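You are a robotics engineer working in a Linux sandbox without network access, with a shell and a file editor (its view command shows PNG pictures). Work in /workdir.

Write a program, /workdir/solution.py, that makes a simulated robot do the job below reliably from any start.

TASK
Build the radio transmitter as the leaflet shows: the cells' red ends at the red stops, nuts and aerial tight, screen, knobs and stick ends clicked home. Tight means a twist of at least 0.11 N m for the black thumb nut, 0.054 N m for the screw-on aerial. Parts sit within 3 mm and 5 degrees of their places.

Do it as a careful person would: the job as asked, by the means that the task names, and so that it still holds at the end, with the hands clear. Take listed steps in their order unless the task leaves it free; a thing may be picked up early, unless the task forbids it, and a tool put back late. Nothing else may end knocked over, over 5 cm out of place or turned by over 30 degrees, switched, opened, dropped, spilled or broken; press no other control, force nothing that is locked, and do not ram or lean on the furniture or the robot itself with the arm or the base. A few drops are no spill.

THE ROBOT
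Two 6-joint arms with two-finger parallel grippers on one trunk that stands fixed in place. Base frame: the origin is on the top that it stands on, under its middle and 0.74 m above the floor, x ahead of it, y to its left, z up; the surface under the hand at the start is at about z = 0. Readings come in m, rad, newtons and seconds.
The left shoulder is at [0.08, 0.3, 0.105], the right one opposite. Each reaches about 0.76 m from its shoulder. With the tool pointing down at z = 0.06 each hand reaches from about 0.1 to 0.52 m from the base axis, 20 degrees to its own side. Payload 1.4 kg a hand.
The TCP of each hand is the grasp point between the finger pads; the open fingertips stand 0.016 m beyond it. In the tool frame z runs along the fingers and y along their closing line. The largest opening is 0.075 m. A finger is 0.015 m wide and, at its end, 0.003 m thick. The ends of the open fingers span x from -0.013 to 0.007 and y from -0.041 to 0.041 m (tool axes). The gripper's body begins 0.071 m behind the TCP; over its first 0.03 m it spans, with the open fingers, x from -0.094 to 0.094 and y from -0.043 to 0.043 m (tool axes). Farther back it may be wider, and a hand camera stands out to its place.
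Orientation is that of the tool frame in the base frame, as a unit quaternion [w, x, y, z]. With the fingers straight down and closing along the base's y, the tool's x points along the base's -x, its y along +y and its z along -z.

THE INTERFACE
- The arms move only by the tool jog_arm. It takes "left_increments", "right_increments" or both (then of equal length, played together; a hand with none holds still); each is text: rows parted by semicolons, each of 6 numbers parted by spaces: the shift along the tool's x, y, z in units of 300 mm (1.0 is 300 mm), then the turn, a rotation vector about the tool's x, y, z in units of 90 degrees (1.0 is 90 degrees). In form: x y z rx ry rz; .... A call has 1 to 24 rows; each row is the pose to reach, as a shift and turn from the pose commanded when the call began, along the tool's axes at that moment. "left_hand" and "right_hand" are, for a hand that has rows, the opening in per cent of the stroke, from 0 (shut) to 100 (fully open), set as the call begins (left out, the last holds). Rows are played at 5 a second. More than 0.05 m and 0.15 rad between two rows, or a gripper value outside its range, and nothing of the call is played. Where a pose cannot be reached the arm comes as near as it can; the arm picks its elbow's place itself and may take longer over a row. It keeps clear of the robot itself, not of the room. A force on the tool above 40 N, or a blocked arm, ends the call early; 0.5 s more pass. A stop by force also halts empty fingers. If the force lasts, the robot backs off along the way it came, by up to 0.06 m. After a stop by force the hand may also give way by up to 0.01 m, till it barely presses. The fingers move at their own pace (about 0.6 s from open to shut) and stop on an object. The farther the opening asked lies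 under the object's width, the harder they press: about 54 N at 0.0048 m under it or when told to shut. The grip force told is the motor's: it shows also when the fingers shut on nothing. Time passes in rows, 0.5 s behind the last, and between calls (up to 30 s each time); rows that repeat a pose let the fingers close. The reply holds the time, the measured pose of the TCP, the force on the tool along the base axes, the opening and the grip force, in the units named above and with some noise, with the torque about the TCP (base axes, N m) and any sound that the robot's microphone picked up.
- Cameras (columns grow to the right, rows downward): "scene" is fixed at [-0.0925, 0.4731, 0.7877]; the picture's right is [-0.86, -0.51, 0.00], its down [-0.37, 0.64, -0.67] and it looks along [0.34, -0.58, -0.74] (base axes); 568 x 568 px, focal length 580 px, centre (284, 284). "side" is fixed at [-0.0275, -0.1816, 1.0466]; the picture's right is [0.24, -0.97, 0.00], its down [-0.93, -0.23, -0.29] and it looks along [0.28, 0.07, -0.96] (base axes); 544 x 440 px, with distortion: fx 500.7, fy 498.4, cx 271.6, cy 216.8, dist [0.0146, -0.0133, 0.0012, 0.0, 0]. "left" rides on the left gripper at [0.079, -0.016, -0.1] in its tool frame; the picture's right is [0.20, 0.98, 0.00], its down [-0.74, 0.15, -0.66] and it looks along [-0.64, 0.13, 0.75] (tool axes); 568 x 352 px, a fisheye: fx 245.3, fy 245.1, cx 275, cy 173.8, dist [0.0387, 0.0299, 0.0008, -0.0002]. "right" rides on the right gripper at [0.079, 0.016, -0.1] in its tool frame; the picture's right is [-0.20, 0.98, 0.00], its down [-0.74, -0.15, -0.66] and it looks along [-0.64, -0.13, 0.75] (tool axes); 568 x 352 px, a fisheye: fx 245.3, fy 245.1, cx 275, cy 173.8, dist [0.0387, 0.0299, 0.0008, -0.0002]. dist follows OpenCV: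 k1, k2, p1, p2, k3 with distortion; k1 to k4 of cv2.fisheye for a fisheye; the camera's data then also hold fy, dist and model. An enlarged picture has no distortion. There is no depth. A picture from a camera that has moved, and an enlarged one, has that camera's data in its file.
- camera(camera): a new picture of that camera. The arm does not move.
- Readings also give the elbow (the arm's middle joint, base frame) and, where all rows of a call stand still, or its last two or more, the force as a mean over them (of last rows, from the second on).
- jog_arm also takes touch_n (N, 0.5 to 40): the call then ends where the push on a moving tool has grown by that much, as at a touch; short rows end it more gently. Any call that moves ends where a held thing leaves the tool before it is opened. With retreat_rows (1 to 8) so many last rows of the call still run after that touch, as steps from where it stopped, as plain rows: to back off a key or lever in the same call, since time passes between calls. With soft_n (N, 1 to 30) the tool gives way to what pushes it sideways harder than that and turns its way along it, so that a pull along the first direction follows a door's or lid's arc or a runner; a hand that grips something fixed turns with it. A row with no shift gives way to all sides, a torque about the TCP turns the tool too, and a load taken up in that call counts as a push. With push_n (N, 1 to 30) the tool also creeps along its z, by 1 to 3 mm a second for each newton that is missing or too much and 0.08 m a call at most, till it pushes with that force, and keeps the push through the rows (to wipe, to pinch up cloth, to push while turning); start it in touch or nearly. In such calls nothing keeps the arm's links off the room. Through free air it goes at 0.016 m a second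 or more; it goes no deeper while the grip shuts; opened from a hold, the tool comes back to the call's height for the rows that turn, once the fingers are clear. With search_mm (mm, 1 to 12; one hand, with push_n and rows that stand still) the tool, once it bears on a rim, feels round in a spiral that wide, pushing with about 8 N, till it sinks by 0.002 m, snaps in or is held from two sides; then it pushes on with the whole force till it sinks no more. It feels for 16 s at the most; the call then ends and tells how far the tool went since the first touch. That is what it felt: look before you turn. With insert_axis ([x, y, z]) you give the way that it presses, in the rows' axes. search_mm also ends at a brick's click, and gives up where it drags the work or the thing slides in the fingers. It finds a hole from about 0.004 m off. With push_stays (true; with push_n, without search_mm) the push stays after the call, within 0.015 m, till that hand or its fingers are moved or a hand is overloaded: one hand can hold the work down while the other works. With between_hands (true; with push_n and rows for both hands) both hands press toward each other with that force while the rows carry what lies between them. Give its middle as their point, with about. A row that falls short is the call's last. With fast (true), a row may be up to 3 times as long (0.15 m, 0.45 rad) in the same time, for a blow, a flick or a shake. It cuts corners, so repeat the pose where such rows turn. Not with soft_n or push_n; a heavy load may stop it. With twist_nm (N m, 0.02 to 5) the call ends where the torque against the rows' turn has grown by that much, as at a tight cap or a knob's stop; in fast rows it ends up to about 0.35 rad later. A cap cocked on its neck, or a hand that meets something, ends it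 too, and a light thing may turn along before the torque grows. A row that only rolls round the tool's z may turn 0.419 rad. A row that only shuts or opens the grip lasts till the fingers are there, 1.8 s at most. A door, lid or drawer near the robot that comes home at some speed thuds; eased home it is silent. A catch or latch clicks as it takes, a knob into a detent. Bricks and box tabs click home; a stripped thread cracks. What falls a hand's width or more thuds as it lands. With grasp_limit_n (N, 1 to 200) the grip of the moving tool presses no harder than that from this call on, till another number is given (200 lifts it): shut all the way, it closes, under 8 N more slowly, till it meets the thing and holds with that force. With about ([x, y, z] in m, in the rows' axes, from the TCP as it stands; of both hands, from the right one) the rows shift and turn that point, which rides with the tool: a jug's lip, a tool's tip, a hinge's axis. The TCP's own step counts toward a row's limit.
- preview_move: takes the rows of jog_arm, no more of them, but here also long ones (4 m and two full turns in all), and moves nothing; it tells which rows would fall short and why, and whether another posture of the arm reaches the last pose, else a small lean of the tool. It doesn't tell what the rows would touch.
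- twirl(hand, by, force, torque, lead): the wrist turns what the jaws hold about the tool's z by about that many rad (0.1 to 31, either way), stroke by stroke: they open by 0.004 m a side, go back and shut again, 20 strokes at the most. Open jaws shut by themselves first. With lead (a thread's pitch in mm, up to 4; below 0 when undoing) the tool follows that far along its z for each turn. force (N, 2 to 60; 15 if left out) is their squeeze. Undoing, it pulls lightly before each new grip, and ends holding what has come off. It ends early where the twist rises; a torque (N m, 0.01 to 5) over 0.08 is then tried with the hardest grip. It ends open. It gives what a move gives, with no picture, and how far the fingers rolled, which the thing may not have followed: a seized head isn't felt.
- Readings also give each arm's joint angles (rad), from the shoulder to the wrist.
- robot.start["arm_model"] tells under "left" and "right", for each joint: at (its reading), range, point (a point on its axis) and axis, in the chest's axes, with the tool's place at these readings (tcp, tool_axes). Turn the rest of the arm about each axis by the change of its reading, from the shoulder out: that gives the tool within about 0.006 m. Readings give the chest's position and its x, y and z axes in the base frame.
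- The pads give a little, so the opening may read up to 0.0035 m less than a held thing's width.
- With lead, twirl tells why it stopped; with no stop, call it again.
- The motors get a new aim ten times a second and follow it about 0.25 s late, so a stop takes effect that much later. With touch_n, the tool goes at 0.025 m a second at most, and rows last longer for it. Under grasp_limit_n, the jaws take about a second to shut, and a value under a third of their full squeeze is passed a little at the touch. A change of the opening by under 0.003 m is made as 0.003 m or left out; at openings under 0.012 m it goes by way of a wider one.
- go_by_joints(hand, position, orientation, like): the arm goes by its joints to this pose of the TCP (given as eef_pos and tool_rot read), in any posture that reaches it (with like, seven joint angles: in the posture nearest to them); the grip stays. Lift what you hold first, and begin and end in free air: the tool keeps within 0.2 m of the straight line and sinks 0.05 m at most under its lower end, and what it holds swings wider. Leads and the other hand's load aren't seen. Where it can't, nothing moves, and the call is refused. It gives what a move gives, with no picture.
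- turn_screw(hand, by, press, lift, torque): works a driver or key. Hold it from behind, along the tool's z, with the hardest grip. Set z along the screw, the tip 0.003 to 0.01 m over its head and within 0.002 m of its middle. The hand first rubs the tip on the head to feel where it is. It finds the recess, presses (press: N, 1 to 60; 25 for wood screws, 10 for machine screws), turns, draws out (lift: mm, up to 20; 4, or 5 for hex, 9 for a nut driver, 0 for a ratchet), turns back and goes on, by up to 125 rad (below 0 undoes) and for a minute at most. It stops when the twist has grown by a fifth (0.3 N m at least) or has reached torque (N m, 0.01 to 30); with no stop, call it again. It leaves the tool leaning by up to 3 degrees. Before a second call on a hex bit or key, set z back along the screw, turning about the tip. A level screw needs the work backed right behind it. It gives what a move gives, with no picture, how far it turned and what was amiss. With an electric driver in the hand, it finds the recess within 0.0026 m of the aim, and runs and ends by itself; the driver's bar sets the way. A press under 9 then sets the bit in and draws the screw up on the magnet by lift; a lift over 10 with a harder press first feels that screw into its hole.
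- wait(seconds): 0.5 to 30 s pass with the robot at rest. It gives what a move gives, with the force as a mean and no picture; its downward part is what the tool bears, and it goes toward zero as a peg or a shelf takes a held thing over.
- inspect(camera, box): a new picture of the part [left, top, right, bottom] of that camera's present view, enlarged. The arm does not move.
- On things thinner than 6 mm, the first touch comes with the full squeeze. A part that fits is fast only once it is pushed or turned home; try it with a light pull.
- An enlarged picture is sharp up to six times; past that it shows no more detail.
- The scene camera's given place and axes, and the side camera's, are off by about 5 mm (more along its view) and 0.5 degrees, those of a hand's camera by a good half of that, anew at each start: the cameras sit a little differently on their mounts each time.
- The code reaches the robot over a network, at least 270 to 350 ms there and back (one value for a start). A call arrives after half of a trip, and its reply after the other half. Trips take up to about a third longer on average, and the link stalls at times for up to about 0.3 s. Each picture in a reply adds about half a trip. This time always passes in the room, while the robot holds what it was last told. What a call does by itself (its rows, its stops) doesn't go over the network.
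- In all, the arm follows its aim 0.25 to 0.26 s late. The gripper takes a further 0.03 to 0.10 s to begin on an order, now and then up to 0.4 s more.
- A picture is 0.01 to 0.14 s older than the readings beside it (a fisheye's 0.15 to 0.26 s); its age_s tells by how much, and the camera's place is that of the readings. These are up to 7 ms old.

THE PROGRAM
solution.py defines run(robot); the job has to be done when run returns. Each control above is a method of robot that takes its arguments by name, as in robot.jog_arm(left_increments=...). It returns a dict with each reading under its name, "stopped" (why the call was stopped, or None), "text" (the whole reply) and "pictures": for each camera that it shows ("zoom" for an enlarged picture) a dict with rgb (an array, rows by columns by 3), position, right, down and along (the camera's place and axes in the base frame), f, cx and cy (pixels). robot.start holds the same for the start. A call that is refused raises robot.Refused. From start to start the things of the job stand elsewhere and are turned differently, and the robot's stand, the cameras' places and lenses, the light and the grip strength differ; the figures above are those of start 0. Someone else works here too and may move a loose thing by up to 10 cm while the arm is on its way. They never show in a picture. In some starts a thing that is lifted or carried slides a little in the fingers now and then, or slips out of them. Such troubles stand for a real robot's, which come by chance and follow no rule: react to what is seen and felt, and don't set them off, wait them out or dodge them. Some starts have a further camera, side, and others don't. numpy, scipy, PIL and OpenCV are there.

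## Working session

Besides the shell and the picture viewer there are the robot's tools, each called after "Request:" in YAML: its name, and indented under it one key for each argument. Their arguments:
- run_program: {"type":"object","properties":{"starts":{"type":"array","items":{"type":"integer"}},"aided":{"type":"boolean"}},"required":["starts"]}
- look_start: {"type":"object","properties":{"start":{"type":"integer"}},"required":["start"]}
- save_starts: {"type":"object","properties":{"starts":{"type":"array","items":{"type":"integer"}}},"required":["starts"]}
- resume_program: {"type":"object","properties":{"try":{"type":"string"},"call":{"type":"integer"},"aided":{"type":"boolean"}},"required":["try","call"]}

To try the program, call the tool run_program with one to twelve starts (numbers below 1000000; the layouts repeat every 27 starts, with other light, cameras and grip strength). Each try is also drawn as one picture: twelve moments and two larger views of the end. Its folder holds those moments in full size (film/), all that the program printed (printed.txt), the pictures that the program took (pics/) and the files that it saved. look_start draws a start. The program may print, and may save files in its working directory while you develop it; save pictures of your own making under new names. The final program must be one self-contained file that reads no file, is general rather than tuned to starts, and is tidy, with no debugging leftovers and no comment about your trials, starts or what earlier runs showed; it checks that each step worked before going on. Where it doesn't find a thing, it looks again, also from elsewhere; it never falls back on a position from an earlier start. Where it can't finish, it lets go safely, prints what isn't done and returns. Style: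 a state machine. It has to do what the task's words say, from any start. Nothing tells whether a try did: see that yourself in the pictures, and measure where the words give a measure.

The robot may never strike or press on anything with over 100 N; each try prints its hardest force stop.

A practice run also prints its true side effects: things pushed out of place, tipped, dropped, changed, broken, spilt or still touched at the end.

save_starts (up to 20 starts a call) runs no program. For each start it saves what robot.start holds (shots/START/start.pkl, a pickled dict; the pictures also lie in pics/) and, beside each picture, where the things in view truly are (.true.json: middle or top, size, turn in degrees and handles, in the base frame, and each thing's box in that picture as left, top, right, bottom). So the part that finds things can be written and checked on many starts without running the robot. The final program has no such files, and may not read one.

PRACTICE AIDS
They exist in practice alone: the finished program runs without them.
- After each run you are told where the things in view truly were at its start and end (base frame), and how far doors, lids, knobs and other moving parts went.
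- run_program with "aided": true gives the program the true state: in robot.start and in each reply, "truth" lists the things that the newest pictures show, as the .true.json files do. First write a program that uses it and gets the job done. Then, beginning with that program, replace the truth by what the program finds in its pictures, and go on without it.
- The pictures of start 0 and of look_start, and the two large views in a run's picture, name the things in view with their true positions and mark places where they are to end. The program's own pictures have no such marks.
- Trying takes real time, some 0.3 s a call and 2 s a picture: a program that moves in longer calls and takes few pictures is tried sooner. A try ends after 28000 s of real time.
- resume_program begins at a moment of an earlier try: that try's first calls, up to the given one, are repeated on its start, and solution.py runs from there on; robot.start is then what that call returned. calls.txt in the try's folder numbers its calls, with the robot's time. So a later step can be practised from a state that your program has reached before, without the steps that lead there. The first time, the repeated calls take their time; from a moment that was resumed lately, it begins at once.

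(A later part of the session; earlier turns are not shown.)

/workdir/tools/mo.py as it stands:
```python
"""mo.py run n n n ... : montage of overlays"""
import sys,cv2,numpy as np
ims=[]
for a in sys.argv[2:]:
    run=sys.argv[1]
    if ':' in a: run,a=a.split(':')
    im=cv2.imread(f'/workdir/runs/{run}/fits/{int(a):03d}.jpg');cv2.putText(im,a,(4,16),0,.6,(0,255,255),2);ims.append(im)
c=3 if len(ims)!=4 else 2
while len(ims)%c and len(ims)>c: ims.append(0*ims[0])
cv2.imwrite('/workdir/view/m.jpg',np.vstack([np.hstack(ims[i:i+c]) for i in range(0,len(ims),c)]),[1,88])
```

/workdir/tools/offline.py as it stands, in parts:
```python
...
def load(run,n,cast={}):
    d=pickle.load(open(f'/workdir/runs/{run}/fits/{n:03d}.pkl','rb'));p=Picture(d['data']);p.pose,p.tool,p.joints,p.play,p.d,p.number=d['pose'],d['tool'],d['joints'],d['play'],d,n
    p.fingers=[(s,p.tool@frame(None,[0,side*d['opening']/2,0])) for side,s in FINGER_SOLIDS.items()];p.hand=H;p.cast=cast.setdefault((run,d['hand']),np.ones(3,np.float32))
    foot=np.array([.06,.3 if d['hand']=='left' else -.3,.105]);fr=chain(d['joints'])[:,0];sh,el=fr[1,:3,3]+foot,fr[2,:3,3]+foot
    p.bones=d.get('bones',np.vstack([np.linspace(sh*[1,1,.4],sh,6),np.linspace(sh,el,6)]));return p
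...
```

```bash
cd /workdir; cat src/z_dev.py src/d_vision.py; cat tools/sumlog.py tools/lg.sh
```

```text
# ================================================================ development only
import os, pickle, time, traceback
SC = np.array([1e3, 1e3, 1e3, 57.3, 57.3, 57.3])
np.set_printoptions(precision=2, suppress=True, linewidth=200)
DEV = dict(n=0, t0=time.time(), log=open('log.txt', 'w'), job=None, calls=0, pics=[])
def note(*a):
    j = DEV['job']
    print('%4d %6.1f' % (DEV['calls'], j.body.reply['time_s'] if j else 0), *[round(x, 3) if isinstance(x, float) else x for x in a], file=DEV['log'], flush=True)
def _wrap(owner, name):
    def deco(f):
        old = owner[name] if isinstance(owner, dict) else getattr(owner, name)
        new = lambda *a, **k: f(old, *a, **k)
        new.__name__ = name
        owner.__setitem__(name, new) if isinstance(owner, dict) else setattr(owner, name, new)
    return deco
@_wrap(Body, 'call')
def _(old, self, control, **k):
    DEV['calls'] += 1
    try: r = old(self, control, **k)
    except Exception as e:
        note('REFUSED', control, str(e)[:200]); raise
    h = k.get('hand') or ('left' if 'left_increments' in k else 'right')
    extra = {a: b for a, b in k.items() if 'increments' not in a}
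    if r['stopped'] or 'heard' in r['text'] or extra.get(h + '_hand') == 0 and 'twist_nm' not in extra:
        txt = ' | '.join(l for l in r['text'].split('\n') if not l.startswith(('left', 'right', 'chest', 'time_s', 'truth', 'stops so far')))
        note('  ', control, h, extra, 'F', r[h + '_force'], 'T', r[h + '_torque'][2], 'op', r[h + '_opening'], r[h + '_grip_force'], 'STOP' if r['stopped'] else '', txt[:420])
    return r
@_wrap(Hand, 'glide')
def _(old, self, pose, *a, **k):
    d = gap(pose, self.pose); r = old(self, pose, *a, **k); note('   glide', (d * SC)[:3], 'left', gap(pose, self.pose) * SC); return r
@_wrap(Hand, 'take_aim')
def _(old, self):
    if self.aim is None: note('   take_aim', self.name, 'sag', np.degrees(self.sag))
    return old(self)
@_wrap(Hand, 'travel')
def _(old, self, way, *a, **k):
    r = old(self, way, *a, **k); note('   travel', self.name, len(way), 'q', self.joints, 'left', gap(self.arm.links(way[-1], self.play)[6, 0], self.pose) * SC); return r
def _flush():
    p = DEV.get('pic')
    if p is not None:
        os.makedirs('fits', exist_ok=True)
        im = (255 * (p.rgb / 255.) ** .75).astype(np.uint8); rec = []
        for (shape, fit), col in zip(p.drawn.values(), ((0, 255, 0), (255, 0, 255), (255, 255, 0), (0, 255, 255)) * 20):
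            rec.append((shape.name, fit.pose, fit.score, fit.picture_pose))
            if hasattr(fit, 'outline'):
                keep = p.pose; p.pose = fit.picture_pose
                for u, v in np.clip(np.rint(fit.outline.drawn(fit.pose)[0]), 0, p.size - 1).astype(int): im[v, u] = col
                p.pose = keep
        cv2.imwrite('fits/%03d.jpg' % p.number, im[..., ::-1], [1, 92])
        pickle.dump(dict(data=p.data, hand=p.hand.name, joints=p.joints, play=p.play, pose=p.pose, tool=p.tool, opening=p.opening, fits=rec, state=p.state, truth=p.truth, mount=p.hand.arm.mount, errors=p.hand.arm.errors), open('fits/%03d.pkl' % p.number, 'wb'))
    DEV['pic'] = None
@_wrap(Picture, '__init__')
def _(old, self, data):
    old(self, data); self.data = data; self.drawn = {}
@_wrap(Hand, 'picture')
def _(old, self, *a, **k):
    _flush(); DEV['calls'] += 1; DEV['n'] += 1
    p = DEV['pic'] = old(self, *a, **k); p.number = DEV['n']; p.opening = self.opening; p.state = DEV.get('state'); p.truth = DEV.get('truth'); return p
@_wrap(Body, 'overview')
def _(old, self, *a):
    DEV['calls'] += 1; return old(self, *a)
@_wrap(Fit, '__init__')
def _(old, self, picture, shape, *a, **k):
    old(self, picture, shape, *a, **k); self.picture_pose = picture.pose
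    if id(shape) not in picture.drawn or picture.drawn[id(shape)][1].score < self.score: picture.drawn[id(shape)] = shape, self
Shape.name = '?'
for _k in list(globals().values()):
    if isinstance(_k, Kind): _k.shape.name = _k.name
@_wrap(globals(), 'trim_camera')
def _(old, hand):
    m = hand.arm.mount; r = old(hand); note('trim', hand.name, DEV['pic'].drawn[id(FINGER_RIMS)][1].score, gap(hand.arm.mount, m) * SC); return r
@_wrap(Sight, 'locate')
def _(old, self, picture, thing, *a, **k):
    b = thing.pose; r = old(self, picture, thing, *a, **k); f = picture.drawn[id(thing.shape)][1]; r_ = r; r = bool(r)
    note(' pic', picture.number, 'locate', thing.kind.name, r, f.score, f.count, 'moved', gap(thing.pose, b) * SC, 'z %.1f tilt %.2f' % (thing.pose[2, 3] * 1e3, np.degrees(np.arccos(min(thing.pose[2, 2], 1))))); return r_
@_wrap(Sight, 'weigh_load')
def _(old, self, picture, *a, **k):
    h = picture.hand; b = h.anchor; r = old(self, picture, *a, **k)
    note(' pic', picture.number, 'load', h.load.kind.name, r, picture.drawn[id(h.load.shape)][1].score, 'off', gap(h.in_hand, b) * SC, 'SLID' if h.anchor is not b else ''); return r
@_wrap(Planner, 'transfer')
def _(old, self, thing, goals, *a, **k):
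    t = time.process_time(); r = old(self, thing, goals, *a, **k)
    note('plan', thing.kind.name, thing.middle, len(goals), '%.1fs' % (time.process_time() - t), r[0] and [(s.hand.name, s.grip.lean, 'rough' * s.grip.rough, round(s.grip.width * 1e3), round(s.opening * 1e3), round(float(s.cost), 2), s.part[:3, 3]) for s in r]); return r
@_wrap(globals(), 'find')
def _(old, pictures, kind, known, chart, sway, least, *a):
    t = time.process_time(); r = old(pictures, kind, known, chart, sway, .5, *a)
    note('find', kind.name, len(pictures), '%.1fs' % (time.process_time() - t), *['%.2f %s z%.1f' % (w, x.middle[:2].round(3).tolist(), x.pose[2, 2]) for w, x in r[:4]]); return [x for x in r if x[0] > least]
@_wrap(globals(), 'merit')
def _(old, *a):
    r = old(*a)
    if DEV['state'][0] == 'approach': note('merit', r)
    return r
@_wrap(Job, 'sweep')
def _(old, self, *a):
    r = old(self, *a); c = self.chart; note('sweep', [p.number for p in r], 'wall', float(c.wall))
    cv2.imwrite('chart%03d.png' % DEV['n'], np.dstack([c.puzzling * 255, c.bare * 90, np.clip(c.room[::4, ::4] * 900, 0, 255)]).astype(np.uint8)[::-1, ::-1]); return r
class _Robot:
    def __init__(s, r): s.r = r
    def __getattr__(s, n):
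        f = getattr(s.r, n)
        if n not in ('camera', 'inspect'): return f
        def g(**k):
            r = f(**k); DEV['truth'] = r.get('truth'); return r
        return g
for _n in 'wake calibrate survey search recover track choose approach grasp reroute put_aside set_down carry align retry insert push start_thread run_down tighten check withdraw'.split():
    def _state(old, self, _n=_n):
        DEV['job'] = self
        if _n == 'wake' and 'first' in DEV: return DEV['first'](self)
        DEV['state'] = _n, self.steps[0].kind.name if self.steps else ''
        note('==', *DEV['state'], 'pat %.2f real %.0f cpu %.0f' % (self.patience, time.time() - DEV['t0'], time.process_time()), *(['h %.1f' % (self.height * 1e3)] if _n in ('push', 'start_thread', 'check', 'retry') else []))
        if _n == 'choose': _checkpoint(self)
        if DEV.get('stop', lambda j, s: 0)(self, _n) or os.path.exists('/workdir/stop.txt') or time.time() - DEV['t0'] > DEV.get('limit', 4500): return None
        return DEV.get(_n, old)(self)
    _wrap(Job, _n)(_state)
@_wrap(Hand, 'press')
def _(old, self, force, *a):
    r = old(self, force, *a)
    if force: note('   press', force, gap(self.pose, DEV['job'].over_seat(0)) * SC)
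    return r
@_wrap(Hand, 'rub')
def _(old, self, *a):
    r = old(self, *a); note('   rub', gap(self.pose, DEV['job'].over_seat(0)) * SC); return r
@_wrap(Hand, 'reaches')
def _(old, self, *a):
    r = old(self, *a); DEV['calls'] += 1
    if not r: note('   ORACLE bars', self.name, a[0][:3, 3])
    return r
@_wrap(Hand, 'stroke')
def _(old, self, path, *a, **k):
    q = self.joints[5]; r = old(self, path, *a, **k); note('   stroke', len(path), 'by %.2f' % (self.joints[5] - q), 'left', gap(self.arm.links(path[-1], self.play)[6, 0], self.pose) * SC); return r
@_wrap(Job, 'go')
def _(old, self, hand, pose, *a):
    r = old(self, hand, pose, *a)
    if not r: note('   NOGO', hand.name, pose[:3, 3])
    return r
@_wrap(Sight, 'refine')
def _(old, self, picture, thing, *a):
    r = old(self, picture, thing, *a); note('   guide', thing.kind.name, r.score, r.count, gap(r.pose, thing.pose) * SC); return r
@_wrap(globals(), 'match')
def _(old, picture, shape, poses, *a):
    r = old(picture, shape, poses, *a)
    if DEV['state'][0] == 'check' and shape is DEV['job'].thing.shape: note('   seated?', shape.name, r.score, gap(r.pose, poses[0]) * SC)
    return r
def _checkpoint(j):
    os.makedirs('ck', exist_ok=True); cal = j.sight.calibration
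    pickle.dump(dict(reading=[h.reading for h in j.body.hands], arms=[(h.arm.mount, h.arm.errors, h.play, h.lens.data) for h in j.body.hands], sightings=[cal.sightings[a] for a in cal.arms], spots=cal.spots, doubt=cal.doubt,
        things=[(t.kind.name, t.pose, t.doubt, t.spot) for t in j.things], steps=[STEPS.index(s) for s in j.steps], seated={STEPS.index(s): j.things.index(t) for s, t in j.seated.items()},
        casts=[h.cast for h in j.body.hands], chart=(np.packbits(j.chart.bare), np.packbits(j.chart.explained), j.chart.wall)), open('ck/%04d.pkl' % DEV['calls'], 'wb'))
def _resume(j):
    ck = pickle.load(open(DEV['ck'], 'rb')); cal = j.sight.calibration; kinds = {k.name: k for k in globals().values() if isinstance(k, Kind)}
    for h, (mount, errors, play, lens), s, cast in zip(j.body.hands, ck['arms'], ck['sightings'], ck['casts']):
        h.arm.mount, h.arm.errors, h.play, h.lens = mount, errors, play, Picture(lens); cal.sightings[h.arm] = s; h.cast[:] = cast
    cal.spots, cal.doubt = ck['spots'], ck['doubt']
    for name, pose, doubt, spot in ck['things']:
        j.things.append(Thing(kinds[name], pose, doubt)); j.things[-1].spot = spot
    j.steps[:] = [STEPS[i] for i in ck['steps']]; j.seated.update({STEPS[s]: j.things[t] for s, t in ck['seated'].items()})
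    c = j.chart; c.bare, c.explained = (np.unpackbits(x)[:c.x.size].reshape(c.x.shape) > 0 for x in ck['chart'][:2]); c.wall = ck['chart'][2]; c.update(j.things)
    DEV['calls'] = int(os.path.basename(DEV['ck'])[:4])
    return j.choose
if os.path.exists('/workdir/resume.txt'):
    DEV['ck'] = open('/workdir/resume.txt').read().strip(); DEV['first'] = _resume
_final = run
def run(robot):
    if 'ck' in DEV:
        for h, a in zip(('left', 'right'), pickle.load(open(DEV['ck'], 'rb'))['arms']):
            if h not in robot.start.setdefault('pictures', {}): robot.start['pictures'][h] = robot.camera(camera=h)['pictures'][h]
    try: _final(_Robot(robot))
    except Exception:
        note(traceback.format_exc()); print(traceback.format_exc()[-600:])
    _flush(); note('end real %.0f cpu %.0f' % (time.time() - DEV['t0'], time.process_time()))

# ---------------------------------------------------------------- pictures and edge fitting

class Picture:
    """A picture with its lens; pose is the camera's place in the base frame."""

    def __init__(self, data):
        self.rgb = np.asarray(data["rgb"])
        axes = Rotation.from_matrix(np.array([data["right"], data["down"], data["along"]]).T).as_matrix()
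        self.pose = frame(axes, data["position"])
        self.focal = np.array([data["f"], data.get("fy") or data["f"]], float)
        self.centre = np.array([data["cx"], data["cy"]], float) - 0.5
        self.size = np.array(self.rgb.shape[1::-1])
        self.model = data.get("model")
        self.dist = data.get("dist")
        self.tones = cv2.GaussianBlur(np.log(self.rgb.astype(np.float32) + 25), (0, 0), 1.0)

    def bend(self, angle):
        """The distance from the centre, in focal lengths, of a ray at that angle from the axis."""
        if self.model == "fisheye":
            return angle * (1 + sum(k * angle ** (2 * i + 2) for i, k in enumerate(self.dist)))
        slope = np.tan(np.minimum(angle, 1.5))
        if self.dist is None:
            return slope
        square = np.minimum(slope, 1.2) ** 2
        return slope * (1 + self.dist[0] * square + self.dist[1] * square ** 2)

    def project(self, points):
        seen = (points - self.pose[:3, 3]) @ self.pose[:3, :3]
        across = np.maximum(norm(seen[..., :2]), 1e-9)
        spread = self.bend(np.minimum(np.arctan2(across, seen[..., 2]), 1.6)) / across
        return seen[..., :2] * spread[..., None] * self.focal + self.centre

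    def rays(self, pixels):
        flat = (np.asarray(pixels, float) - self.centre) / self.focal
        spread = np.maximum(norm(flat), 1e-9)
        angles = np.linspace(0, 1.45, 1500)
        angle = np.interp(spread, self.bend(angles), angles)
        seen = np.concatenate([flat * (np.sin(angle) / spread)[..., None], np.cos(angle)[..., None]], -1)
        return seen @ self.pose[:3, :3].T

    def on_level(self, pixels, height):
        rays = self.rays(pixels)
        return self.pose[:3, 3] + rays * ((height - self.pose[2, 3]) / np.minimum(rays[..., 2:], -0.05))

    def holds(self, pixels, margin=2):
        return np.all((pixels >= margin) & (pixels <= self.size - 1 - margin), -1)

    @staticmethod
    def sample(image, pixels):
        grid = pixels.reshape(-1, pixels.shape[-2], 2).astype(np.float32)
        found = cv2.remap(image, grid, None, cv2.INTER_LINEAR, borderMode=cv2.BORDER_REPLICATE)
        return found.reshape(pixels.shape[:-1] + image.shape[2:])


class Outline:
    """The edge points of a shape that should show in a picture, given what stands in front of it."""

    def __init__(self, picture, shape, pose, screens=(), most=700):
        self.picture = picture
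        eye = picture.pose[:3, 3]
        shown = shape.visible(carry(inverse(pose), eye))
        shown = shown[picture.holds(picture.project(carry(pose, shape.points[shown])), 4)]
        for solids, place in screens:
            local = inverse(place)
            shown = shown[~hidden(solids, carry(local @ pose, shape.points[shown]), carry(local, eye))]
        sight = unit(carry(inverse(pose), eye) - shape.points[shown])
        shown = shown[np.abs((sight * shape.tangents[shown]).sum(1)) < 0.96]
        if len(shown) > most:
            shown = shown[np.linspace(0, len(shown) - 1, most).astype(int)]
        self.numbers, self.points, self.tangents = shown, shape.points[shown], shape.tangents[shown]

    def drawn(self, pose):
        """The pixels of the points and the normals of their edges."""
        pixels = self.picture.project(carry(pose, self.points))
        along = unit(self.picture.project(carry(pose, self.points + self.tangents * 0.2 * MM)) - pixels)
        return pixels, along[:, ::-1] * [1, -1]

    def rates(self, pose, normals):
        """How far each point moves across its edge, in pixels, for a step of the pose."""
        places = carry(pose, self.points)
        pixels = self.picture.project(places)
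        slopes = np.stack([((self.picture.project(places + axis * 1e-5) - pixels) * normals).sum(1) / 1e-5
                           for axis in np.eye(3)], 1)
        return np.c_[slopes, np.cross(places - pose[:3, 3], slopes)]

    def steps(self, pixels, normals, reach):
        """The places and strengths of the steps of tone that lie across each edge point."""
        across = np.arange(-reach - 2, reach + 3)
        along = normals[:, ::-1] * [1, -1]
        grid = (pixels[:, None, None] + np.array([-1.5, 0, 1.5])[:, None, None] * along[:, None, None]
                + across[:, None] * normals[:, None, None])
        profile = self.picture.sample(self.picture.tones, grid).mean(1)
        slope = np.sqrt(((profile[:, 2:] - profile[:, :-2]) ** 2).mean(2)) / 2
        before, here, after = slope[:, :-2], slope[:, 1:-1], slope[:, 2:]
        peak = (here >= before) & (here > after) & (here > 0.008)
        places = across[2:-2] + 0.5 * (before - after) / np.minimum(before - 2 * here + after, -1e-9)
        return np.where(peak, places, 1e3), np.where(peak, here, 0)


class Fit:
    """A pose fitted to the edges in one picture, with the share of edge points met and what they tell."""

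    def __init__(self, picture, shape, pose, spread, screens=(), reaches=(8, 4, 2)):
        self.picture, self.pose, self.score, self.count = picture, pose, 0.0, 0
        self.weight = np.zeros((6, 6))
        prior = np.diag(np.asarray(spread, float) ** -2) if np.ndim(spread) == 1 else np.linalg.inv(spread)
        for reach in reaches:
            outline = Outline(picture, shape, self.pose, screens)
            self.count = len(outline.points)
            if self.count < 12:
                self.score = 0.0
                return
            pixels, normals = outline.drawn(self.pose)
            rates = outline.rates(self.pose, normals)
            places, strengths = outline.steps(pixels, normals, reach + 1)
            worth = np.sqrt(np.minimum(strengths / 0.05, 1))
            behind, step = gap(self.pose, pose), np.zeros(6)
            for width in np.geomspace(reach * 0.6, max(reach * 0.25, 0.7), 6):
                misses = places - (rates @ step)[:, None]
                pull = worth * np.exp(-0.5 * (misses / width) ** 2)
                weights = pull.sum(1)
                aims = (pull * places).sum(1) / np.maximum(weights, 1e-9)
                weights = np.minimum(weights, 1) / (width ** 2 * max(6.0, self.count / 25))
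                self.weight = rates.T @ (rates * weights[:, None])
                step = np.linalg.solve(self.weight + prior, rates.T @ (weights * aims) - prior @ behind)
            self.pose = nudged(self.pose, step)
        misses = places - (rates @ step)[:, None]
        self.met = (worth * np.exp(-0.5 * (misses / 1.2) ** 2)).max(1)
        self.score, self.outline = float(self.met.mean()), outline


def slide(picture, shape, pose, reach, screens=()):
    """The pose shifted across the view, by up to reach pixels, to where its edges meet most contrast."""
    outline = Outline(picture, shape, pose, screens, most=300)
    if len(outline.points) < 12:
        return pose, 0.0
    pixels, normals = outline.drawn(pose)
    if not hasattr(picture, "contrast"):
        across, down = (cv2.Sobel(picture.tones, cv2.CV_32F, *order, scale=1 / 8) for order in ((1, 0), (0, 1)))
        picture.contrast = []
        for angle in np.arange(8) * np.pi / 8:
            along, aside = (np.sqrt(((across * np.cos(a) + down * np.sin(a)) ** 2).mean(2, dtype=np.float32))
                            for a in (angle, angle + np.pi / 2))
            strength = np.clip((along - aside - 0.004) / 0.03, 0, 1).astype(np.float32)
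            picture.contrast.append(cv2.GaussianBlur(cv2.dilate(strength, np.ones((3, 3))), (0, 0), 1.0))
    total = np.zeros((2 * reach + 1, 2 * reach + 1), np.float32)
    bins = np.rint(np.arctan2(normals[:, 1], normals[:, 0]) / np.pi * 8).astype(int) % 8
    for (u, v), number in zip(np.rint(pixels).astype(int), bins):
        left, top = max(u - reach, 0), max(v - reach, 0)
        patch = picture.contrast[number][top:v + reach + 1, left:u + reach + 1]
        total[top - v + reach:, left - u + reach:][:patch.shape[0], :patch.shape[1]] += patch
    row, column = np.unravel_index(total.argmax(), total.shape)
    eye, middle = picture.pose[:3, 3], carry(pose, outline.points.mean(0))
    moved = eye + picture.rays(picture.project(middle) + [column - reach, row - reach]) * norm(middle - eye)
    return shifted(pose, moved - middle), float(total.max()) / len(pixels)

"""sumlog.py run... : one line per step with what was out of the ordinary"""
import sys,re,glob
AB=dict(choose='c',approach='a',grasp='g',set_down='d',carry='C',align='A',insert='I',push='P',start_thread='S',run_down='r',tighten='T',check='k')
for arg in sys.argv[1:]:
  for run in sorted(glob.glob(f'/workdir/runs/{arg}*')):
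    out=[];cur=None;line=''
    for l in open(run+'/log.txt'):
        m=re.match(r'\s*(\d+)\s+([\d.]+) == (\w+) (.*?) ?pat ([-\d.]+) real (\d+)(.*)',l)
        if m:
            n,t,st,name,pat,real,rest=m.groups()
            if name!=cur or (st=='choose' and pat=='1.00'):
                out.append(line);line=f'{n}:{name[:7]} ';cur=name
            line+=AB.get(st,f'[{st}]')
            h=re.search(r'h ([-\d.]+)',rest)
            if h and st in('check','retry'): line+=f'({h.group(1)})'
        elif 'NOGO' in l: line+='!nogo'
        elif 'ORACLE' in l: line+='!orc'
        elif 'REFUSED' in l: line+='!REF'
        elif 'STOP' in l and 'torque grew' not in l: line+='!STOP'+l.split()[0]
        elif 'heard' in l and 'snap' not in l: line+='!'+l.split('heard:')[1].split('|')[0].strip()[:14]
        elif '   rub' in l: line+='~'
        elif ' load ' in l and 'False' in l: line+='?L'
        elif ' locate ' in l and 'False' in l: line+='?'
        elif ' plan ' in l and l.rstrip().endswith('None'): line+='!noplan'
        elif 'seated?' in l:
            v=[float(x) for x in re.findall(r'-?\d+\.\d*',l.split('seated?')[1])];
            if v[0]<.55 or max(map(abs,v[1:3]))>1.3 or abs(v[3])>2.5 or max(map(abs,v[4:]))>2.5: line+='{%.2f %s}'%(v[0],' '.join('%.1f'%x for x in v[1:]))
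        elif 'Traceback' in l: line+=' TRACEBACK'
        elif ' end real' in l: line+=' '+l.strip()
    out.append(line);print(run.split('/')[-1],' | '.join(o for o in out if o));print('   ',open(run+'/printed.txt').read()[-300:].strip())
# lg.sh run from to [grep -v pattern]
awk -v a=$2 -v b=$3 '$1+0>=a && $1+0<=b' /workdir/runs/$1/log.txt | grep -v "${4:-zzzz}" | sed -E 's/ +/ /g; s/ real [0-9]+ cpu [0-9]+//; s/\[ /[/g; s/ \]/]/g; s/array\(//g; s/; the commanded pose is now the measured one//; s/^ ?([0-9]+) [0-9.]+ /\1 /' | cut -c1-${5:-200}
```

```bash
cd /workdir; python tools/sumlog.py 016 | cut -c1-1500; grep -h "out of reach" runs/016*/calls.txt | head -5 | cut -c1-400; ls runs/016_start4 | head -20; cat tools/ed.py; cat tools/fakeall.sh
```

```text
016_start13 0:board [wake][calibrate][survey] | 124:board cagCAIk(0.2) | 150:screen cagCAIPk(0.3) | 179:cell cagCAIk(5.1) | 206:cell cagCAIk(5.2) | 234:toggle cagdcagCAIk(0.9) | 280:toggle cagCAIk(0.5) | 307:module cagCAIk(1.0) | 333:red gim cacagd[reroute][put_aside]d[reroute][put_aside]d[reroute][put_aside]d[reroute][put_aside]d[reroute][put_aside]d[reroute][put_aside]d[reroute][put_aside]d[reroute][put_aside]d[reroute][put_aside]d[reroute][put_aside]d[reroute][put_aside]d[reroute][put_aside][put_aside]d[put_aside]d[withdraw] 411  715.0 end real 976 cpu 84
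    Not done: red gimbal, blue gimbal, face shell, thumb nut, thumb nut, knob, knob, stick end, stick end, aerial - the red gimbal could not be put in
016_start15 0:board [wake][calibrate][survey] | 88:board cagCAIk(0.3) | 114:screen cagCAIPk(-1.0) | 141:cell cagCAIk(4.0) | 169:cell cagdcagCAIk(4.7) | 218:toggle cagCAIk(-0.0) | 244:toggle cagCAIk(0.9) | 272:module cagdcagCAIk(0.9) | 318:red gim cagCAIk(0.3) | 344:blue gi cagCAIk(0.1) | 372:face sh cagCAIk(0.1) | 402:thumb n cagca?[search]cagCAISrTk(0.6) | 494:thumb n cagdcagCAISrTk(2.7) | 592:knob cagdcagCAIPk(-0.2) | 637:knob cagCAIPk(-4.2) | 670:stick e cagdcagCAIPk(-1.6) | 724:stick e cagdcagdcagCAIPk(-1.8) | 795:aerial cagdcagCAISrTk(-2.7) | 888: c[withdraw] 889 1726.3 end real 2871 cpu 99
    
016_start4 0:board [wake][calibrate][survey] | 118:board cagCAIk(0.2) | 140:screen cagCAIP[retry](0.1)CAIP[retry](0.2)CAIP[retry](0.4)[put_aside]dcagCAIPk(1.8) | 252:cell cagCAIk(5.1) | 277:cell cagdcagCA[retry](62.9)CA[retry](81.9)CA[retry](81.6)[put_aside]d[reroute][put_aside]dcagCAIk(4.6) | 451:toggle cagCAIk(1.6) | 480:toggle cagCA[retry](13.0)CA[retry](13.6)CA[retry](13.6)[put_aside]d[reroute][put_aside]dcagCAIk(0.7) | 594:module cagCAIk(0.4) | 625:red gim ca?[search]cagCAIk(0.6) | 673:blue gi cagCAIk(0.8) | 694:face sh cagCAI~k(0.5) | 723:thumb n cagCAISrTk(1.2) | 799:thumb n cagCAISrTk(2.3) | 903:knob cag!thudC?[track][reroute]CAIPk(-3.3) | 949:knob cagCAIPk(-2.2){0.67 1.9 -1.4 -0.8 -0.4 -0.1 0.3} | 971:stick e ca!nogocagdcagCAI~[retry](10.2)CAIPk(0.1) | 1036:stick e cagdcagdcagCAIPk(-1.5) | 1101:aerial cagdcagdcagCAI~[retry](10.2)CAI~[retry](12.5)CAI~[retry](12.5)[put_aside]dcagCAI~[retry](8.4)CAI~[retry](8.3)CAI~[retry](11.0)[put_aside]dcagCAISrTk(-2.9) | 1348: c[withdraw] 1349 2443.0 end real 4118 cpu 159
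    
016_start9 0:board [wake][calibrate][survey] | 109:board cagcagCAIk(0.0) | 144:screen cagCAIPk(-2.5) | 175:cell cagcagCAIk(5.4) | 212:cell cagdcagCAI~[retry](13.4)CAI~[retry](13.2)CAI~[retry](13.2)[put_aside]dcagCAI~[retry](13.1)CAIk(4.2){0.90 -1.4 0.3 0.9 0.4 0.4 0.2} | 336:toggle cagCAIk(-0.6) | 368:toggle cagCAIk(0.5) | 394:module cagd[recover][search]cagCAIk(0.9) | 448:red gim cagCAIk(0.7) | 480:blue gi cagCAIk(0.6) | 508:face sh cagCAIk(-0.1) | 536:thumb n cagCAISrTk(2.5){0.73 -0.7 1.5 -0.9 0.3 1.7 -0.5} | 610:thumb n cagdcagCAISrTrTrTrTrTrTrTrTrTrTrTrTrTrTrTrTrTrTrTrTrTrTrTrT[withdraw] 897 1669.6 end real 2696 cpu 104
    Not done: thumb nut, knob, knob, stick end, stick end, aerial - the thumb nut could not be put in
calls.txt
chart039.png
chart049.png
chart141.png
chart146.png
ck
film
film.png
fits
log.txt
pics
printed.txt
solution.py
def sub(f,a,b,n=1):
    f='/workdir/src/'+f;s=open(f).read(); assert s.count(a)>=1,(f,a); open(f,'w').write(s.replace(a,b) if n==0 else s.replace(a,b,n))
def cut(f,a,b,new):
    """replace from marker a up to (not including) marker b; b None = end"""
    f='/workdir/src/'+f;s=open(f).read();i=s.index(a);j=len(s) if b is None else s.index(b,i+1);open(f,'w').write(s[:i]+new+s[j:])
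cd /workdir; export OMP_NUM_THREADS=1 OPENBLAS_NUM_THREADS=1
rm -rf /tmp/fake; for s in "$@"; do echo $s; done | xargs -P2 -I{} sh -c 'echo {} $(timeout 200 python tools/fake.py {} | tail -n 3) plans $(grep -c " plan " /tmp/fake/{}/log.txt) $(tail -n1 /tmp/fake/{}/log.txt)'
```

```bash
cd /workdir; grep -n "out of reach" runs/016*/log.txt | head -8 | cut -c1-600; grep -c . runs/016_start4/calls.txt; sed -n 148,156p runs/016_start4/calls.txt | cut -c1-500; grep -rl "out of reach" runs | head
```

```text
1349
148 307.3 s jog_arm
149 309.1 s jog_arm
150 310.8 s jog_arm
151 311.1 s inspect
152 316.4 s jog_arm
153 316.7 s inspect
154 318.3 s go_by_joints
155 319.3 s jog_arm
156 320.4 s go_by_joints
runs/007_start8/log.pkl
runs/017_start4/log.txt
runs/007_start3/log.pkl
```

```bash
cd /workdir; bash tools/lg.sh 016_start9 240 336 "take_aim" 190
```

```text
240 glide [-0.42 -0.91 -14.59] left [0.22 1.16 -0.76 0.27 -0.21 0.03]
241 glide [0.22 1.16 -0.76] left [-0.02 0.11 1.02 0.08 -0.11 0.05]
242 jog_arm left {'left_hand': 0.0} F [-0.7, 0.6, -0.6] T 0.0 op 0.017 55.1 
243 glide [0. 0. 25.] left [-0.54 -0.51 1.43 -0.49 -0.14 0.19]
244 pic 68 load cell True 0.82 off [-0.19 -0.3 0.1 0.02 -0.33 0.12] 
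244 == carry cell pat 0.95
245 travel left 5 q [-0.67 0.52 1.32 1. -0.12 -0.39] left [0.5 -0.06 0.03 -0.13 -0.32 -0.11]
246 pic 69 load cell True 0.829 off [-0.05 -0.33 -0.11 -0.09 -0.12 0.18] 
246 pic 69 locate back shell True 0.735 435 moved [-0.29 0.01 -0.04 -0.03 0. -0.14] z -0.2 tilt 0.11
246 == align cell pat 0.95
247 glide [0.7 0.55 -37.65] left [0.74 -0.07 0.92 -0.04 -0.07 -0.23]
248 pic 70 load cell True 0.85 off [0.01 -0.33 -0.15 -0.21 -0.1 0.04] 
248 pic 70 locate back shell True 0.659 444 moved [0.52 0.05 0.06 0.01 0.03 0.25] z -0.1 tilt 0.11
249 glide [1.61 0.06 0.92] left [1.33 -0.2 0.82 -0.13 0.02 0.1]
250 pic 71 load cell True 0.856 off [-0.01 -0.33 -0.11 -0.21 -0.08 0.03] 
250 pic 71 locate back shell True 0.662 437 moved [0.06 0.14 0.03 0.03 -0. -0.06] z -0.1 tilt 0.08
251 glide [1.28 -0.09 0.82] left [0.19 -0.28 -0.28 0.02 -0. -0.11]
251 == insert cell pat 0.95
252 glide [0.18 -0.28 -5.] left [-0.62 0.29 -2.61 0.13 0.07 0.06]
253 press 2.5 [0.61 0.05 13.4 -0.11 -0.19 -0.17]
254 rub [0.68 -0.08 13.31 -0.19 -0.31 -0.43]
255 pic 72 load cell True 0.841 off [0.01 -0.34 -0.15 -0.24 -0.1 -0.01] 
255 pic 72 locate back shell True 0.676 422 moved [-0.37 0.11 -0. 0.02 -0. 0.05] z -0.1 tilt 0.06
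255 == retry cell pat 0.95 h 13.4
257 glide [0. 0. 9.24] left [0.97 -0.65 2.35 -0.16 -0.2 0.15]
257 == carry cell pat 0.89
258 travel left 5 q [-0.67 0.51 1.33 0.99 -0.11 -0.38] left [0.12 -0.17 -4.08 0.34 0.06 -0.]
259 pic 73 load cell True 0.834 off [-0.08 -0.35 -0.09 -0.07 -0.1 0.12] 
259 pic 73 locate back shell True 0.712 457 moved [-0.02 -0.6 0.2 -0.05 -0.07 -0.24] z 0.1 tilt 0.11
259 == align cell pat 0.89
260 glide [0.16 -0.21 -41.23] left [0.63 -0.82 -0.13 0.13 0.1 -0.18]
261 glide [0.63 -0.82 -0.13] left [1.19 -1.21 1.4 -0.05 -0.31 0.12]
262 pic 74 load cell True 0.854 off [-0.04 -0.34 -0.06 -0.21 -0.13 0.] 
262 pic 74 locate back shell True 0.66 433 moved [0.43 0.46 -0.12 0.03 0.07 0.09] z -0.0 tilt 0.08
263 glide [1.79 -0.75 1.27] left [0.84 -0.54 0.57 -0.01 -0. 0.2]
264 pic 75 load cell True 0.847 off [-0.01 -0.34 -0.12 -0.25 -0.11 0.01] 
264 pic 75 locate back shell True 0.665 435 moved [0.08 0.27 0.05 0.01 0.01 0.02] z 0.0 tilt 0.08
265 glide [1. -0.26 0.58] left [0.9 -0.26 0.48 -0. -0. -0.]
266 glide [0.9 -0.26 0.48] left [0.9 -0.26 0.48 0. 0. 0.]
267 glide [0.9 -0.26 0.48] left [0.4 -0.26 -0.02 -0. -0. -0.]
268 glide [0.4 -0.26 -0.02] left [-0.55 0.51 -0.72 0. -0. -0.06]
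268 == insert cell pat 0.89
269 glide [-0.56 0.51 -5.] left [-1.41 1.23 -2.44 0.28 0.32 0.16]
270 press 2.5 [1.07 -0.95 12.95 -0.3 -0.32 -0.04]
271 rub [1.27 -1.24 13.06 -0.43 -0.43 -0.07]
272 pic 76 load cell True 0.839 off [-0. -0.37 -0.11 -0.27 -0.11 -0.02] 
272 pic 76 locate back shell True 0.667 427 moved [-0.57 -0.18 -0.1 0.05 0.03 0.15] z -0.1 tilt 0.07
272 == retry cell pat 0.89 h 13.2
274 glide [0. 0. 9.38] left [0.23 -0.34 2.7 -0.13 -0.23 -0.14]
274 == carry cell pat 0.83
275 travel left 5 q [-0.67 0.52 1.31 0.99 -0.12 -0.39] left [-0.4 1.74 -4.4 0.14 0.28 -0.16]
276 pic 77 load cell True 0.835 off [-0.11 -0.4 0.03 -0.03 -0.12 0.12] 
276 pic 77 locate back shell True 0.737 468 moved [0.46 -0.23 0.06 -0.03 -0.05 -0.12] z -0.0 tilt 0.06
276 == align cell pat 0.83
277 glide [-0.74 0.92 -41.7] left [-1.04 1. 1. 0.13 0.09 0.02]
278 glide [-1.04 1. 1.] left [0.03 -0.48 0.53 -0.18 -0.08 0.12]
279 pic 78 load cell True 0.846 off [-0.01 -0.33 -0.21 -0.25 -0.18 -0.01] 
279 pic 78 locate back shell True 0.659 441 moved [0.09 0.28 0.15 0. -0.04 0.14] z 0.1 tilt 0.07
280 glide [0.41 -0.25 0.51] left [0.03 0.5 0.22 0.13 -0.02 0.02]
281 glide [0.03 0.5 0.22] left [-0.44 -0.04 0.12 -0.14 0.02 0.18]
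281 == insert cell pat 0.83
282 glide [-0.44 -0.04 -5.] left [-2.13 0.94 -2.71 0.13 0.13 -0.13]
283 press 2.5 [2.12 -0.81 12.91 -0.37 -0.21 0.1]
284 rub [2.51 -0.9 12.92 -0.69 -0.27 -0.07]
285 pic 79 load cell True 0.85 off [-0. -0.34 -0.23 -0.26 -0.19 -0.04] 
285 pic 79 locate back shell True 0.668 429 moved [-0.21 -0.03 -0.22 0.03 0.11 -0.05] z -0.1 tilt 0.09
285 == retry cell pat 0.83 h 13.2
287 glide [0. 0. 9.27] left [0.21 0.19 2.28 -0.03 -0.22 0.06]
287 == put_aside cell pat 0.77
287 == set_down cell pat 0.72
288 travel left 7 q [-0.85 -0.12 2.27 0.64 0. -0.07] left [-0.2 -0.51 -2.2 0.52 0.32 0.22]
289 pic 80 load cell True 0.878 off [-0.18 -0.32 0.05 -0.24 -0.32 0.06] 
290 glide [-0.74 -0.66 -19.01] left [0.69 -1.52 1.57 -0.47 -0.52 -0.14]
291 glide [0.69 -1.52 -4.] left [0.39 -1.04 -2.31 -0.28 -0.34 -0.09]
294 glide [0. 0. 30.] left [-0.66 0.76 -0.2 0.14 0.06 0.07]
295 pic 81 locate cell True 0.955 330 moved [0.27 0.21 -0.09 1.79 -1.78 -0.15] z 9.1 tilt 90.46
295 == choose cell pat 0.72
295 plan cell [0.23 0.1 0.01] 3 4.7s [('left', -110, '', 18, 32, 0.71, [0.23, 0.1 , 0.01])), ('left', -110, '', 18, 22, 1.38, [0.4 , 0.03, 0.02]))]
295 == approach cell pat 0.69
299 travel left 5 q [-0.85 -0.12 2.1 0.83 -0. -0.07] left [-0.5 0.17 -2.13 -0.05 -0.01 0.18]
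300 pic 82 locate cell True 0.95 336 moved [-0.01 0.32 0.02 -1.5 1.69 0.12] z 9.2 tilt 90.60
300 merit 0.933
300 == grasp cell pat 0.69
301 glide [-0.51 0.33 -48.12] left [0.51 -0.46 -0.19 0.09 -0.12 -0.2]
302 glide [0.51 -0.46 -14.19] left [-0.24 0.27 0.51 -0.19 -0.12 -0.02]
303 jog_arm left {'left_hand': 0.0} F [-0.5, -0.8, 0.6] T 0.0 op 0.017 54.9 
304 glide [0. 0. 25.] left [-0.35 -0.16 0.79 0.06 0.1 -0.11]
305 pic 83 load cell True 0.832 off [-0.72 -0.26 -0.38 -0.27 -0.29 0.12] 
305 == carry cell pat 0.69
306 travel left 5 q [-0.66 0.56 1.25 1.02 -0.1 -0.38] left [-1.5 1.69 -1.56 0.14 0.11 -0.04]
307 pic 84 load cell True 0.794 off [-0.63 -0.29 -0.43 -0.15 -0.09 0.05] 
307 pic 84 locate back shell True 0.728 455 moved [0.1 -0.47 0.22 -0.04 -0.09 -0.13] z 0.1 tilt 0.07
307 == align cell pat 0.69
308 glide [-1.07 1.78 -11.61] left [0.27 -0.16 0.78 -0.14 -0.27 0.18]
309 glide [0.27 -0.16 -26.31] left [0.19 -0.14 1.29 0.09 -0.01 0.07]
310 pic 85 load cell True 0.831 off [-0.52 -0.31 -0.69 -0.27 -0.13 0.06] 
310 pic 85 locate back shell True 0.69 459 moved [-0.09 0.24 -0.14 0.05 0.06 0.03] z 0.0 tilt 0.06
311 glide [0.37 0.06 0.84] left [1.2 -0.47 0.16 -0.12 -0.21 -0.03]
312 glide [1.2 -0.47 0.16] left [0.5 -0.43 -0.45 -0.08 0.11 -0.05]
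313 glide [0.5 -0.43 -0.45] left [0.34 0.11 1.07 -0.03 -0.22 -0.]
314 glide [0.34 0.11 1.07] left [-0.71 0.27 1.33 -0.1 0.08 -0.09]
314 == insert cell pat 0.69
315 glide [-0.72 0.27 -5.] left [-0.93 0.93 -4.4 0.12 0.16 0.06]
316 press 2.5 [1.2 -0.54 12.98 -0.14 -0.15 0.]
317 rub [0.81 -0.98 13. -0.59 -0.45 -0.24]
318 pic 86 load cell True 0.826 off [-0.55 -0.3 -0.67 -0.28 -0.18 0.03] 
318 pic 86 locate back shell True 0.693 459 moved [-0.66 -0.36 -0.11 0.02 0.01 -0.01] z -0.1 tilt 0.07
318 == retry cell pat 0.69 h 13.1
320 glide [0. 0. 9.47] left [0.22 -0.36 2.69 -0.26 -0.21 0.01]
320 == carry cell pat 0.63
321 travel left 5 q [-0.66 0.55 1.27 1.01 -0.1 -0.38] left [-0.55 0.58 -1.92 0.21 0.21 0.1]
322 pic 87 load cell True 0.799 off [-0.64 -0.3 -0.51 -0.13 -0.18 0.08] 
322 pic 87 locate back shell True 0.716 455 moved [0.88 0.5 0.25 -0.05 -0.1 0.08] z 0.1 tilt 0.07
322 == align cell pat 0.63
323 glide [-0.11 0.8 -38.93] left [-0.86 1.07 0.17 0.15 0.09 -0.05]
324 pic 88 load cell True 0.834 off [-0.53 -0.35 -0.57 -0.29 -0.13 0.05] 
324 pic 88 locate back shell True 0.678 467 moved [-0.04 0.02 -0.16 0.02 0.09 0.06] z -0.0 tilt 0.07
325 glide [-0.64 1.13 -0.07] left [0.1 0.13 1.42 -0. -0. 0.12]
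326 glide [0.1 0.13 1.42] left [0.39 0.1 1.83 -0.02 -0.11 -0.02]
327 glide [0.39 0.1 1.83] left [0.3 -0.05 -0.67 -0.13 -0.09 0.]
328 glide [0.3 -0.05 -0.67] left [-0.39 0.42 -0.98 0.14 0.21 -0.07]
328 == insert cell pat 0.63
329 glide [-0.39 0.42 -5.] left [0.61 -1.21 1.21 -0.15 -0.04 -0.12]
330 glide [0.6 -1.21 -5.] left [0.52 -0.45 1.14 -0.37 -0.35 0.07]
331 glide [0.52 -0.45 0.87] left [0.44 -0.32 0.57 -0.35 -0.35 0.05]
332 glide [0.44 -0.32 0.57] left [0.27 -0.42 0.77 -0.34 -0.36 0.05]
332 == check cell pat 0.63 h 4.2
335 glide [0. 0. 30.] left [-0.78 -0.58 -0.2 -0.28 -0.19 0.19]
336 pic 89 locate back shell True 0.7 650 moved [0.11 -0.09 0.09 0. -0.03 -0.33] z 0.1 tilt 0.05
336 seated? cell 0.895 [-1.44 0.3 0.92 0.42 0.42 0.17]
336 == choose toggle pat 1.00
336 plan toggle [0.36 -0.19 0.03] 4 0.0s [('right', -20, '', 16, 30, 0.13, [0.36, -0.19, 0.])), ('right', -20, '', 16, 30, 0.97, [0.34, 0.16, 0.]))]
336 == approach toggle pat 0.97
```

```bash
cd /workdir; export OMP_NUM_THREADS=1 OPENBLAS_NUM_THREADS=1; cat > /tmp/cells.py <<'E'
import pickle,glob,numpy as np,sys
np.set_printoptions(precision=2,suppress=True,linewidth=200)
for run in sorted(glob.glob('/workdir/runs/01[0-9]*')):
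    for f in sorted(glob.glob(run+'/fits/*.pkl')):
        d=pickle.load(open(f,'rb'))
        if d['state'] and d['state'][0]=='check' and d['state'][1]=='cell':
            F={n:(p,s) for n,p,s,pp in d['fits']}
            if 'back shell' in F and 'cell' in F:
                r=np.linalg.inv(F['back shell'][0])@F['cell'][0]
                eye=np.linalg.inv(F['back shell'][0])@d['pose']
                print(run[-11:],f[-7:-4],d['hand'],r[:3,3]*1e3,'%.2f %.2f'%(F['back shell'][1],F['cell'][1]),'eye',eye[:3,3]*1e3)
d=pickle.load(open('/workdir/runs/016_start9/fits/089.pkl','rb'))
for t in d['truth']: print(str(t)[:260])
E
python /tmp/cells.py; python tools/mo.py 016_start9 71 72 89
```

```text
011_start10 063 left [-35.76 -55.63  19.16] 0.77 0.93 eye [-154.83  -73.48  133.13]
011_start10 068 right [ 36.22 -54.8   19.39] 0.78 0.89 eye [150.81 -69.51 131.22]
011_start13 084 right [-35.56 -55.52  20.26] 0.79 0.90 eye [ 30.98 -71.11 164.26]
011_start13 089 right [ 36.38 -55.01  19.66] 0.80 0.91 eye [148.26 -72.22 132.35]
011_start14 053 right [-34.41 -55.92  21.01] 0.70 0.85 eye [ 43.9  -72.5  164.02]
011_start14 058 right [ 35.08 -54.82  20.19] 0.75 0.87 eye [ -3.81 -37.79 184.07]
011_start15 064 left [-35.25 -54.8   20.66] 0.80 0.90 eye [ 35.21 -38.42 164.73]
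011_start15 069 left [ 35.03 -54.94  19.38] 0.76 0.94 eye [-69.12 -73.19 131.03]
016_start13 068 right [-34.73 -55.23  21.39] 0.79 0.92 eye [ 35.91 -72.47 166.11]
016_start13 073 right [ 36.36 -55.06  20.54] 0.80 0.91 eye [148.14 -72.47 134.36]
016_start15 052 left [-36.58 -54.79  20.53] 0.76 0.91 eye [-152.62  -69.55  129.92]
016_start15 061 left [ 34.4  -54.88  20.9 ] 0.79 0.88 eye [-43.17 -71.94 165.07]
/016_start4 075 right [-34.68 -55.11  21.64] 0.72 0.87 eye [ 41.48 -70.93 162.44]
/016_start4 104 left [ 36.23 -55.63  21.4 ] 0.72 0.86 eye [130.39 -40.63 170.76]
/016_start9 062 left [-36.21 -55.    20.68] 0.71 0.93 eye [-150.55  -76.38  136.62]
/016_start9 089 left [ 34.03 -55.41  20.72] 0.70 0.89 eye [-60.36 -74.09 134.85]
{'name': 'transmitter back shell', 'centre': [0.382, 0.091, 0.026], 'size': [0.17, 0.14, 0.052], 'yaw': -16.0, 'tilt': 0, 'foot_top_z': [0.0, 0.052]}
{'name': 'transmitter face shell', 'centre': [0.38, 0.293, 0.019], 'size': [0.17, 0.14, 0.038], 'yaw': -94.0, 'tilt': 0, 'foot_top_z': [0.0, 0.038]}
{'name': 'main board', 'centre': [0.374, 0.064, 0.033], 'size': [0.134, 0.026, 0.038], 'yaw': -15.0, 'tilt': 0, 'foot_top_z': [0.014, 0.052]}
{'name': 'radio module', 'centre': [0.508, -0.259, 0.023], 'size': [0.034, 0.022, 0.045], 'yaw': -172.0, 'tilt': 0, 'foot_top_z': [0.0, 0.045]}
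{'name': 'red stick gimbal', 'centre': [0.166, 0.161, 0.025], 'size': [0.042, 0.042, 0.05], 'yaw': 173.0, 'tilt': 0, 'foot_top_z': [0.0, 0.05]}
{'name': 'toggle unit', 'centre': [0.11, -0.006, 0.026], 'size': [0.016, 0.016, 0.052], 'yaw': 83.0, 'tilt': 0, 'foot_top_z': [0.0, 0.052]}
{'name': 'green round cell', 'centre': [0.401, 0.028, 0.02], 'size': [0.065, 0.018, 0.018], 'yaw': -16.0, 'tilt': 23, 'foot_top_z': [0.008, 0.032]}
{'name': 'blue stick gimbal', 'centre': [0.247, 0.45, 0.025], 'size': [0.042, 0.042, 0.05], 'yaw': 51.0, 'tilt': 0, 'foot_top_z': [0.0, 0.05]}
{'name': 'toggle unit', 'centre': [0.364, -0.194, 0.026], 'size': [0.016, 0.016, 0.052], 'yaw': -53.0, 'tilt': 0, 'foot_top_z': [0.0, 0.052]}
{'name': 'green round cell', 'centre': [0.333, 0.047, 0.02], 'size': [0.065, 0.018, 0.018], 'yaw': -16.0, 'tilt': 7, 'foot_top_z': [0.01, 0.03]}
{'name': 'display screen', 'centre': [0.374, 0.064, 0.026], 'size': [0.056, 0.024, 0.02], 'yaw': -15.0, 'tilt': 0, 'foot_top_z': [0.016, 0.037]}
{'name': 'black thumb nut', 'centre': [0.19, -0.146, 0.009], 'size': [0.022, 0.022, 0.018], 'yaw': 125.0, 'tilt': 0, 'foot_top_z': [0.0, 0.018]}
{'name': 'silver stick end', 'centre': [0.286, -0.271, 0.007], 'size': [0.014, 0.014, 0.021], 'yaw': 117.0, 'tilt': 90, 'foot_top_z': [0.0, 0.014]}
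{'name': 'yellow knob', 'centre': [0.454, -0.117, 0.008], 'size': [0.018, 0.018, 0.015], 'yaw': -83.0, 'tilt': 0, 'foot_top_z': [0.0, 0.015]}
{'name': 'black thumb nut', 'centre': [0.273, -0.226, 0.009], 'size': [0.022, 0.022, 0.018], 'yaw': -24.0, 'tilt': 0, 'foot_top_z': [0.0, 0.018]}
{'name': 'silver stick end', 'centre': [0.228, -0.204, 0.007], 'size': [0.014, 0.014, 0.021], 'yaw': 154.0, 'tilt': 90, 'foot_top_z': [0.0, 0.014]}
```

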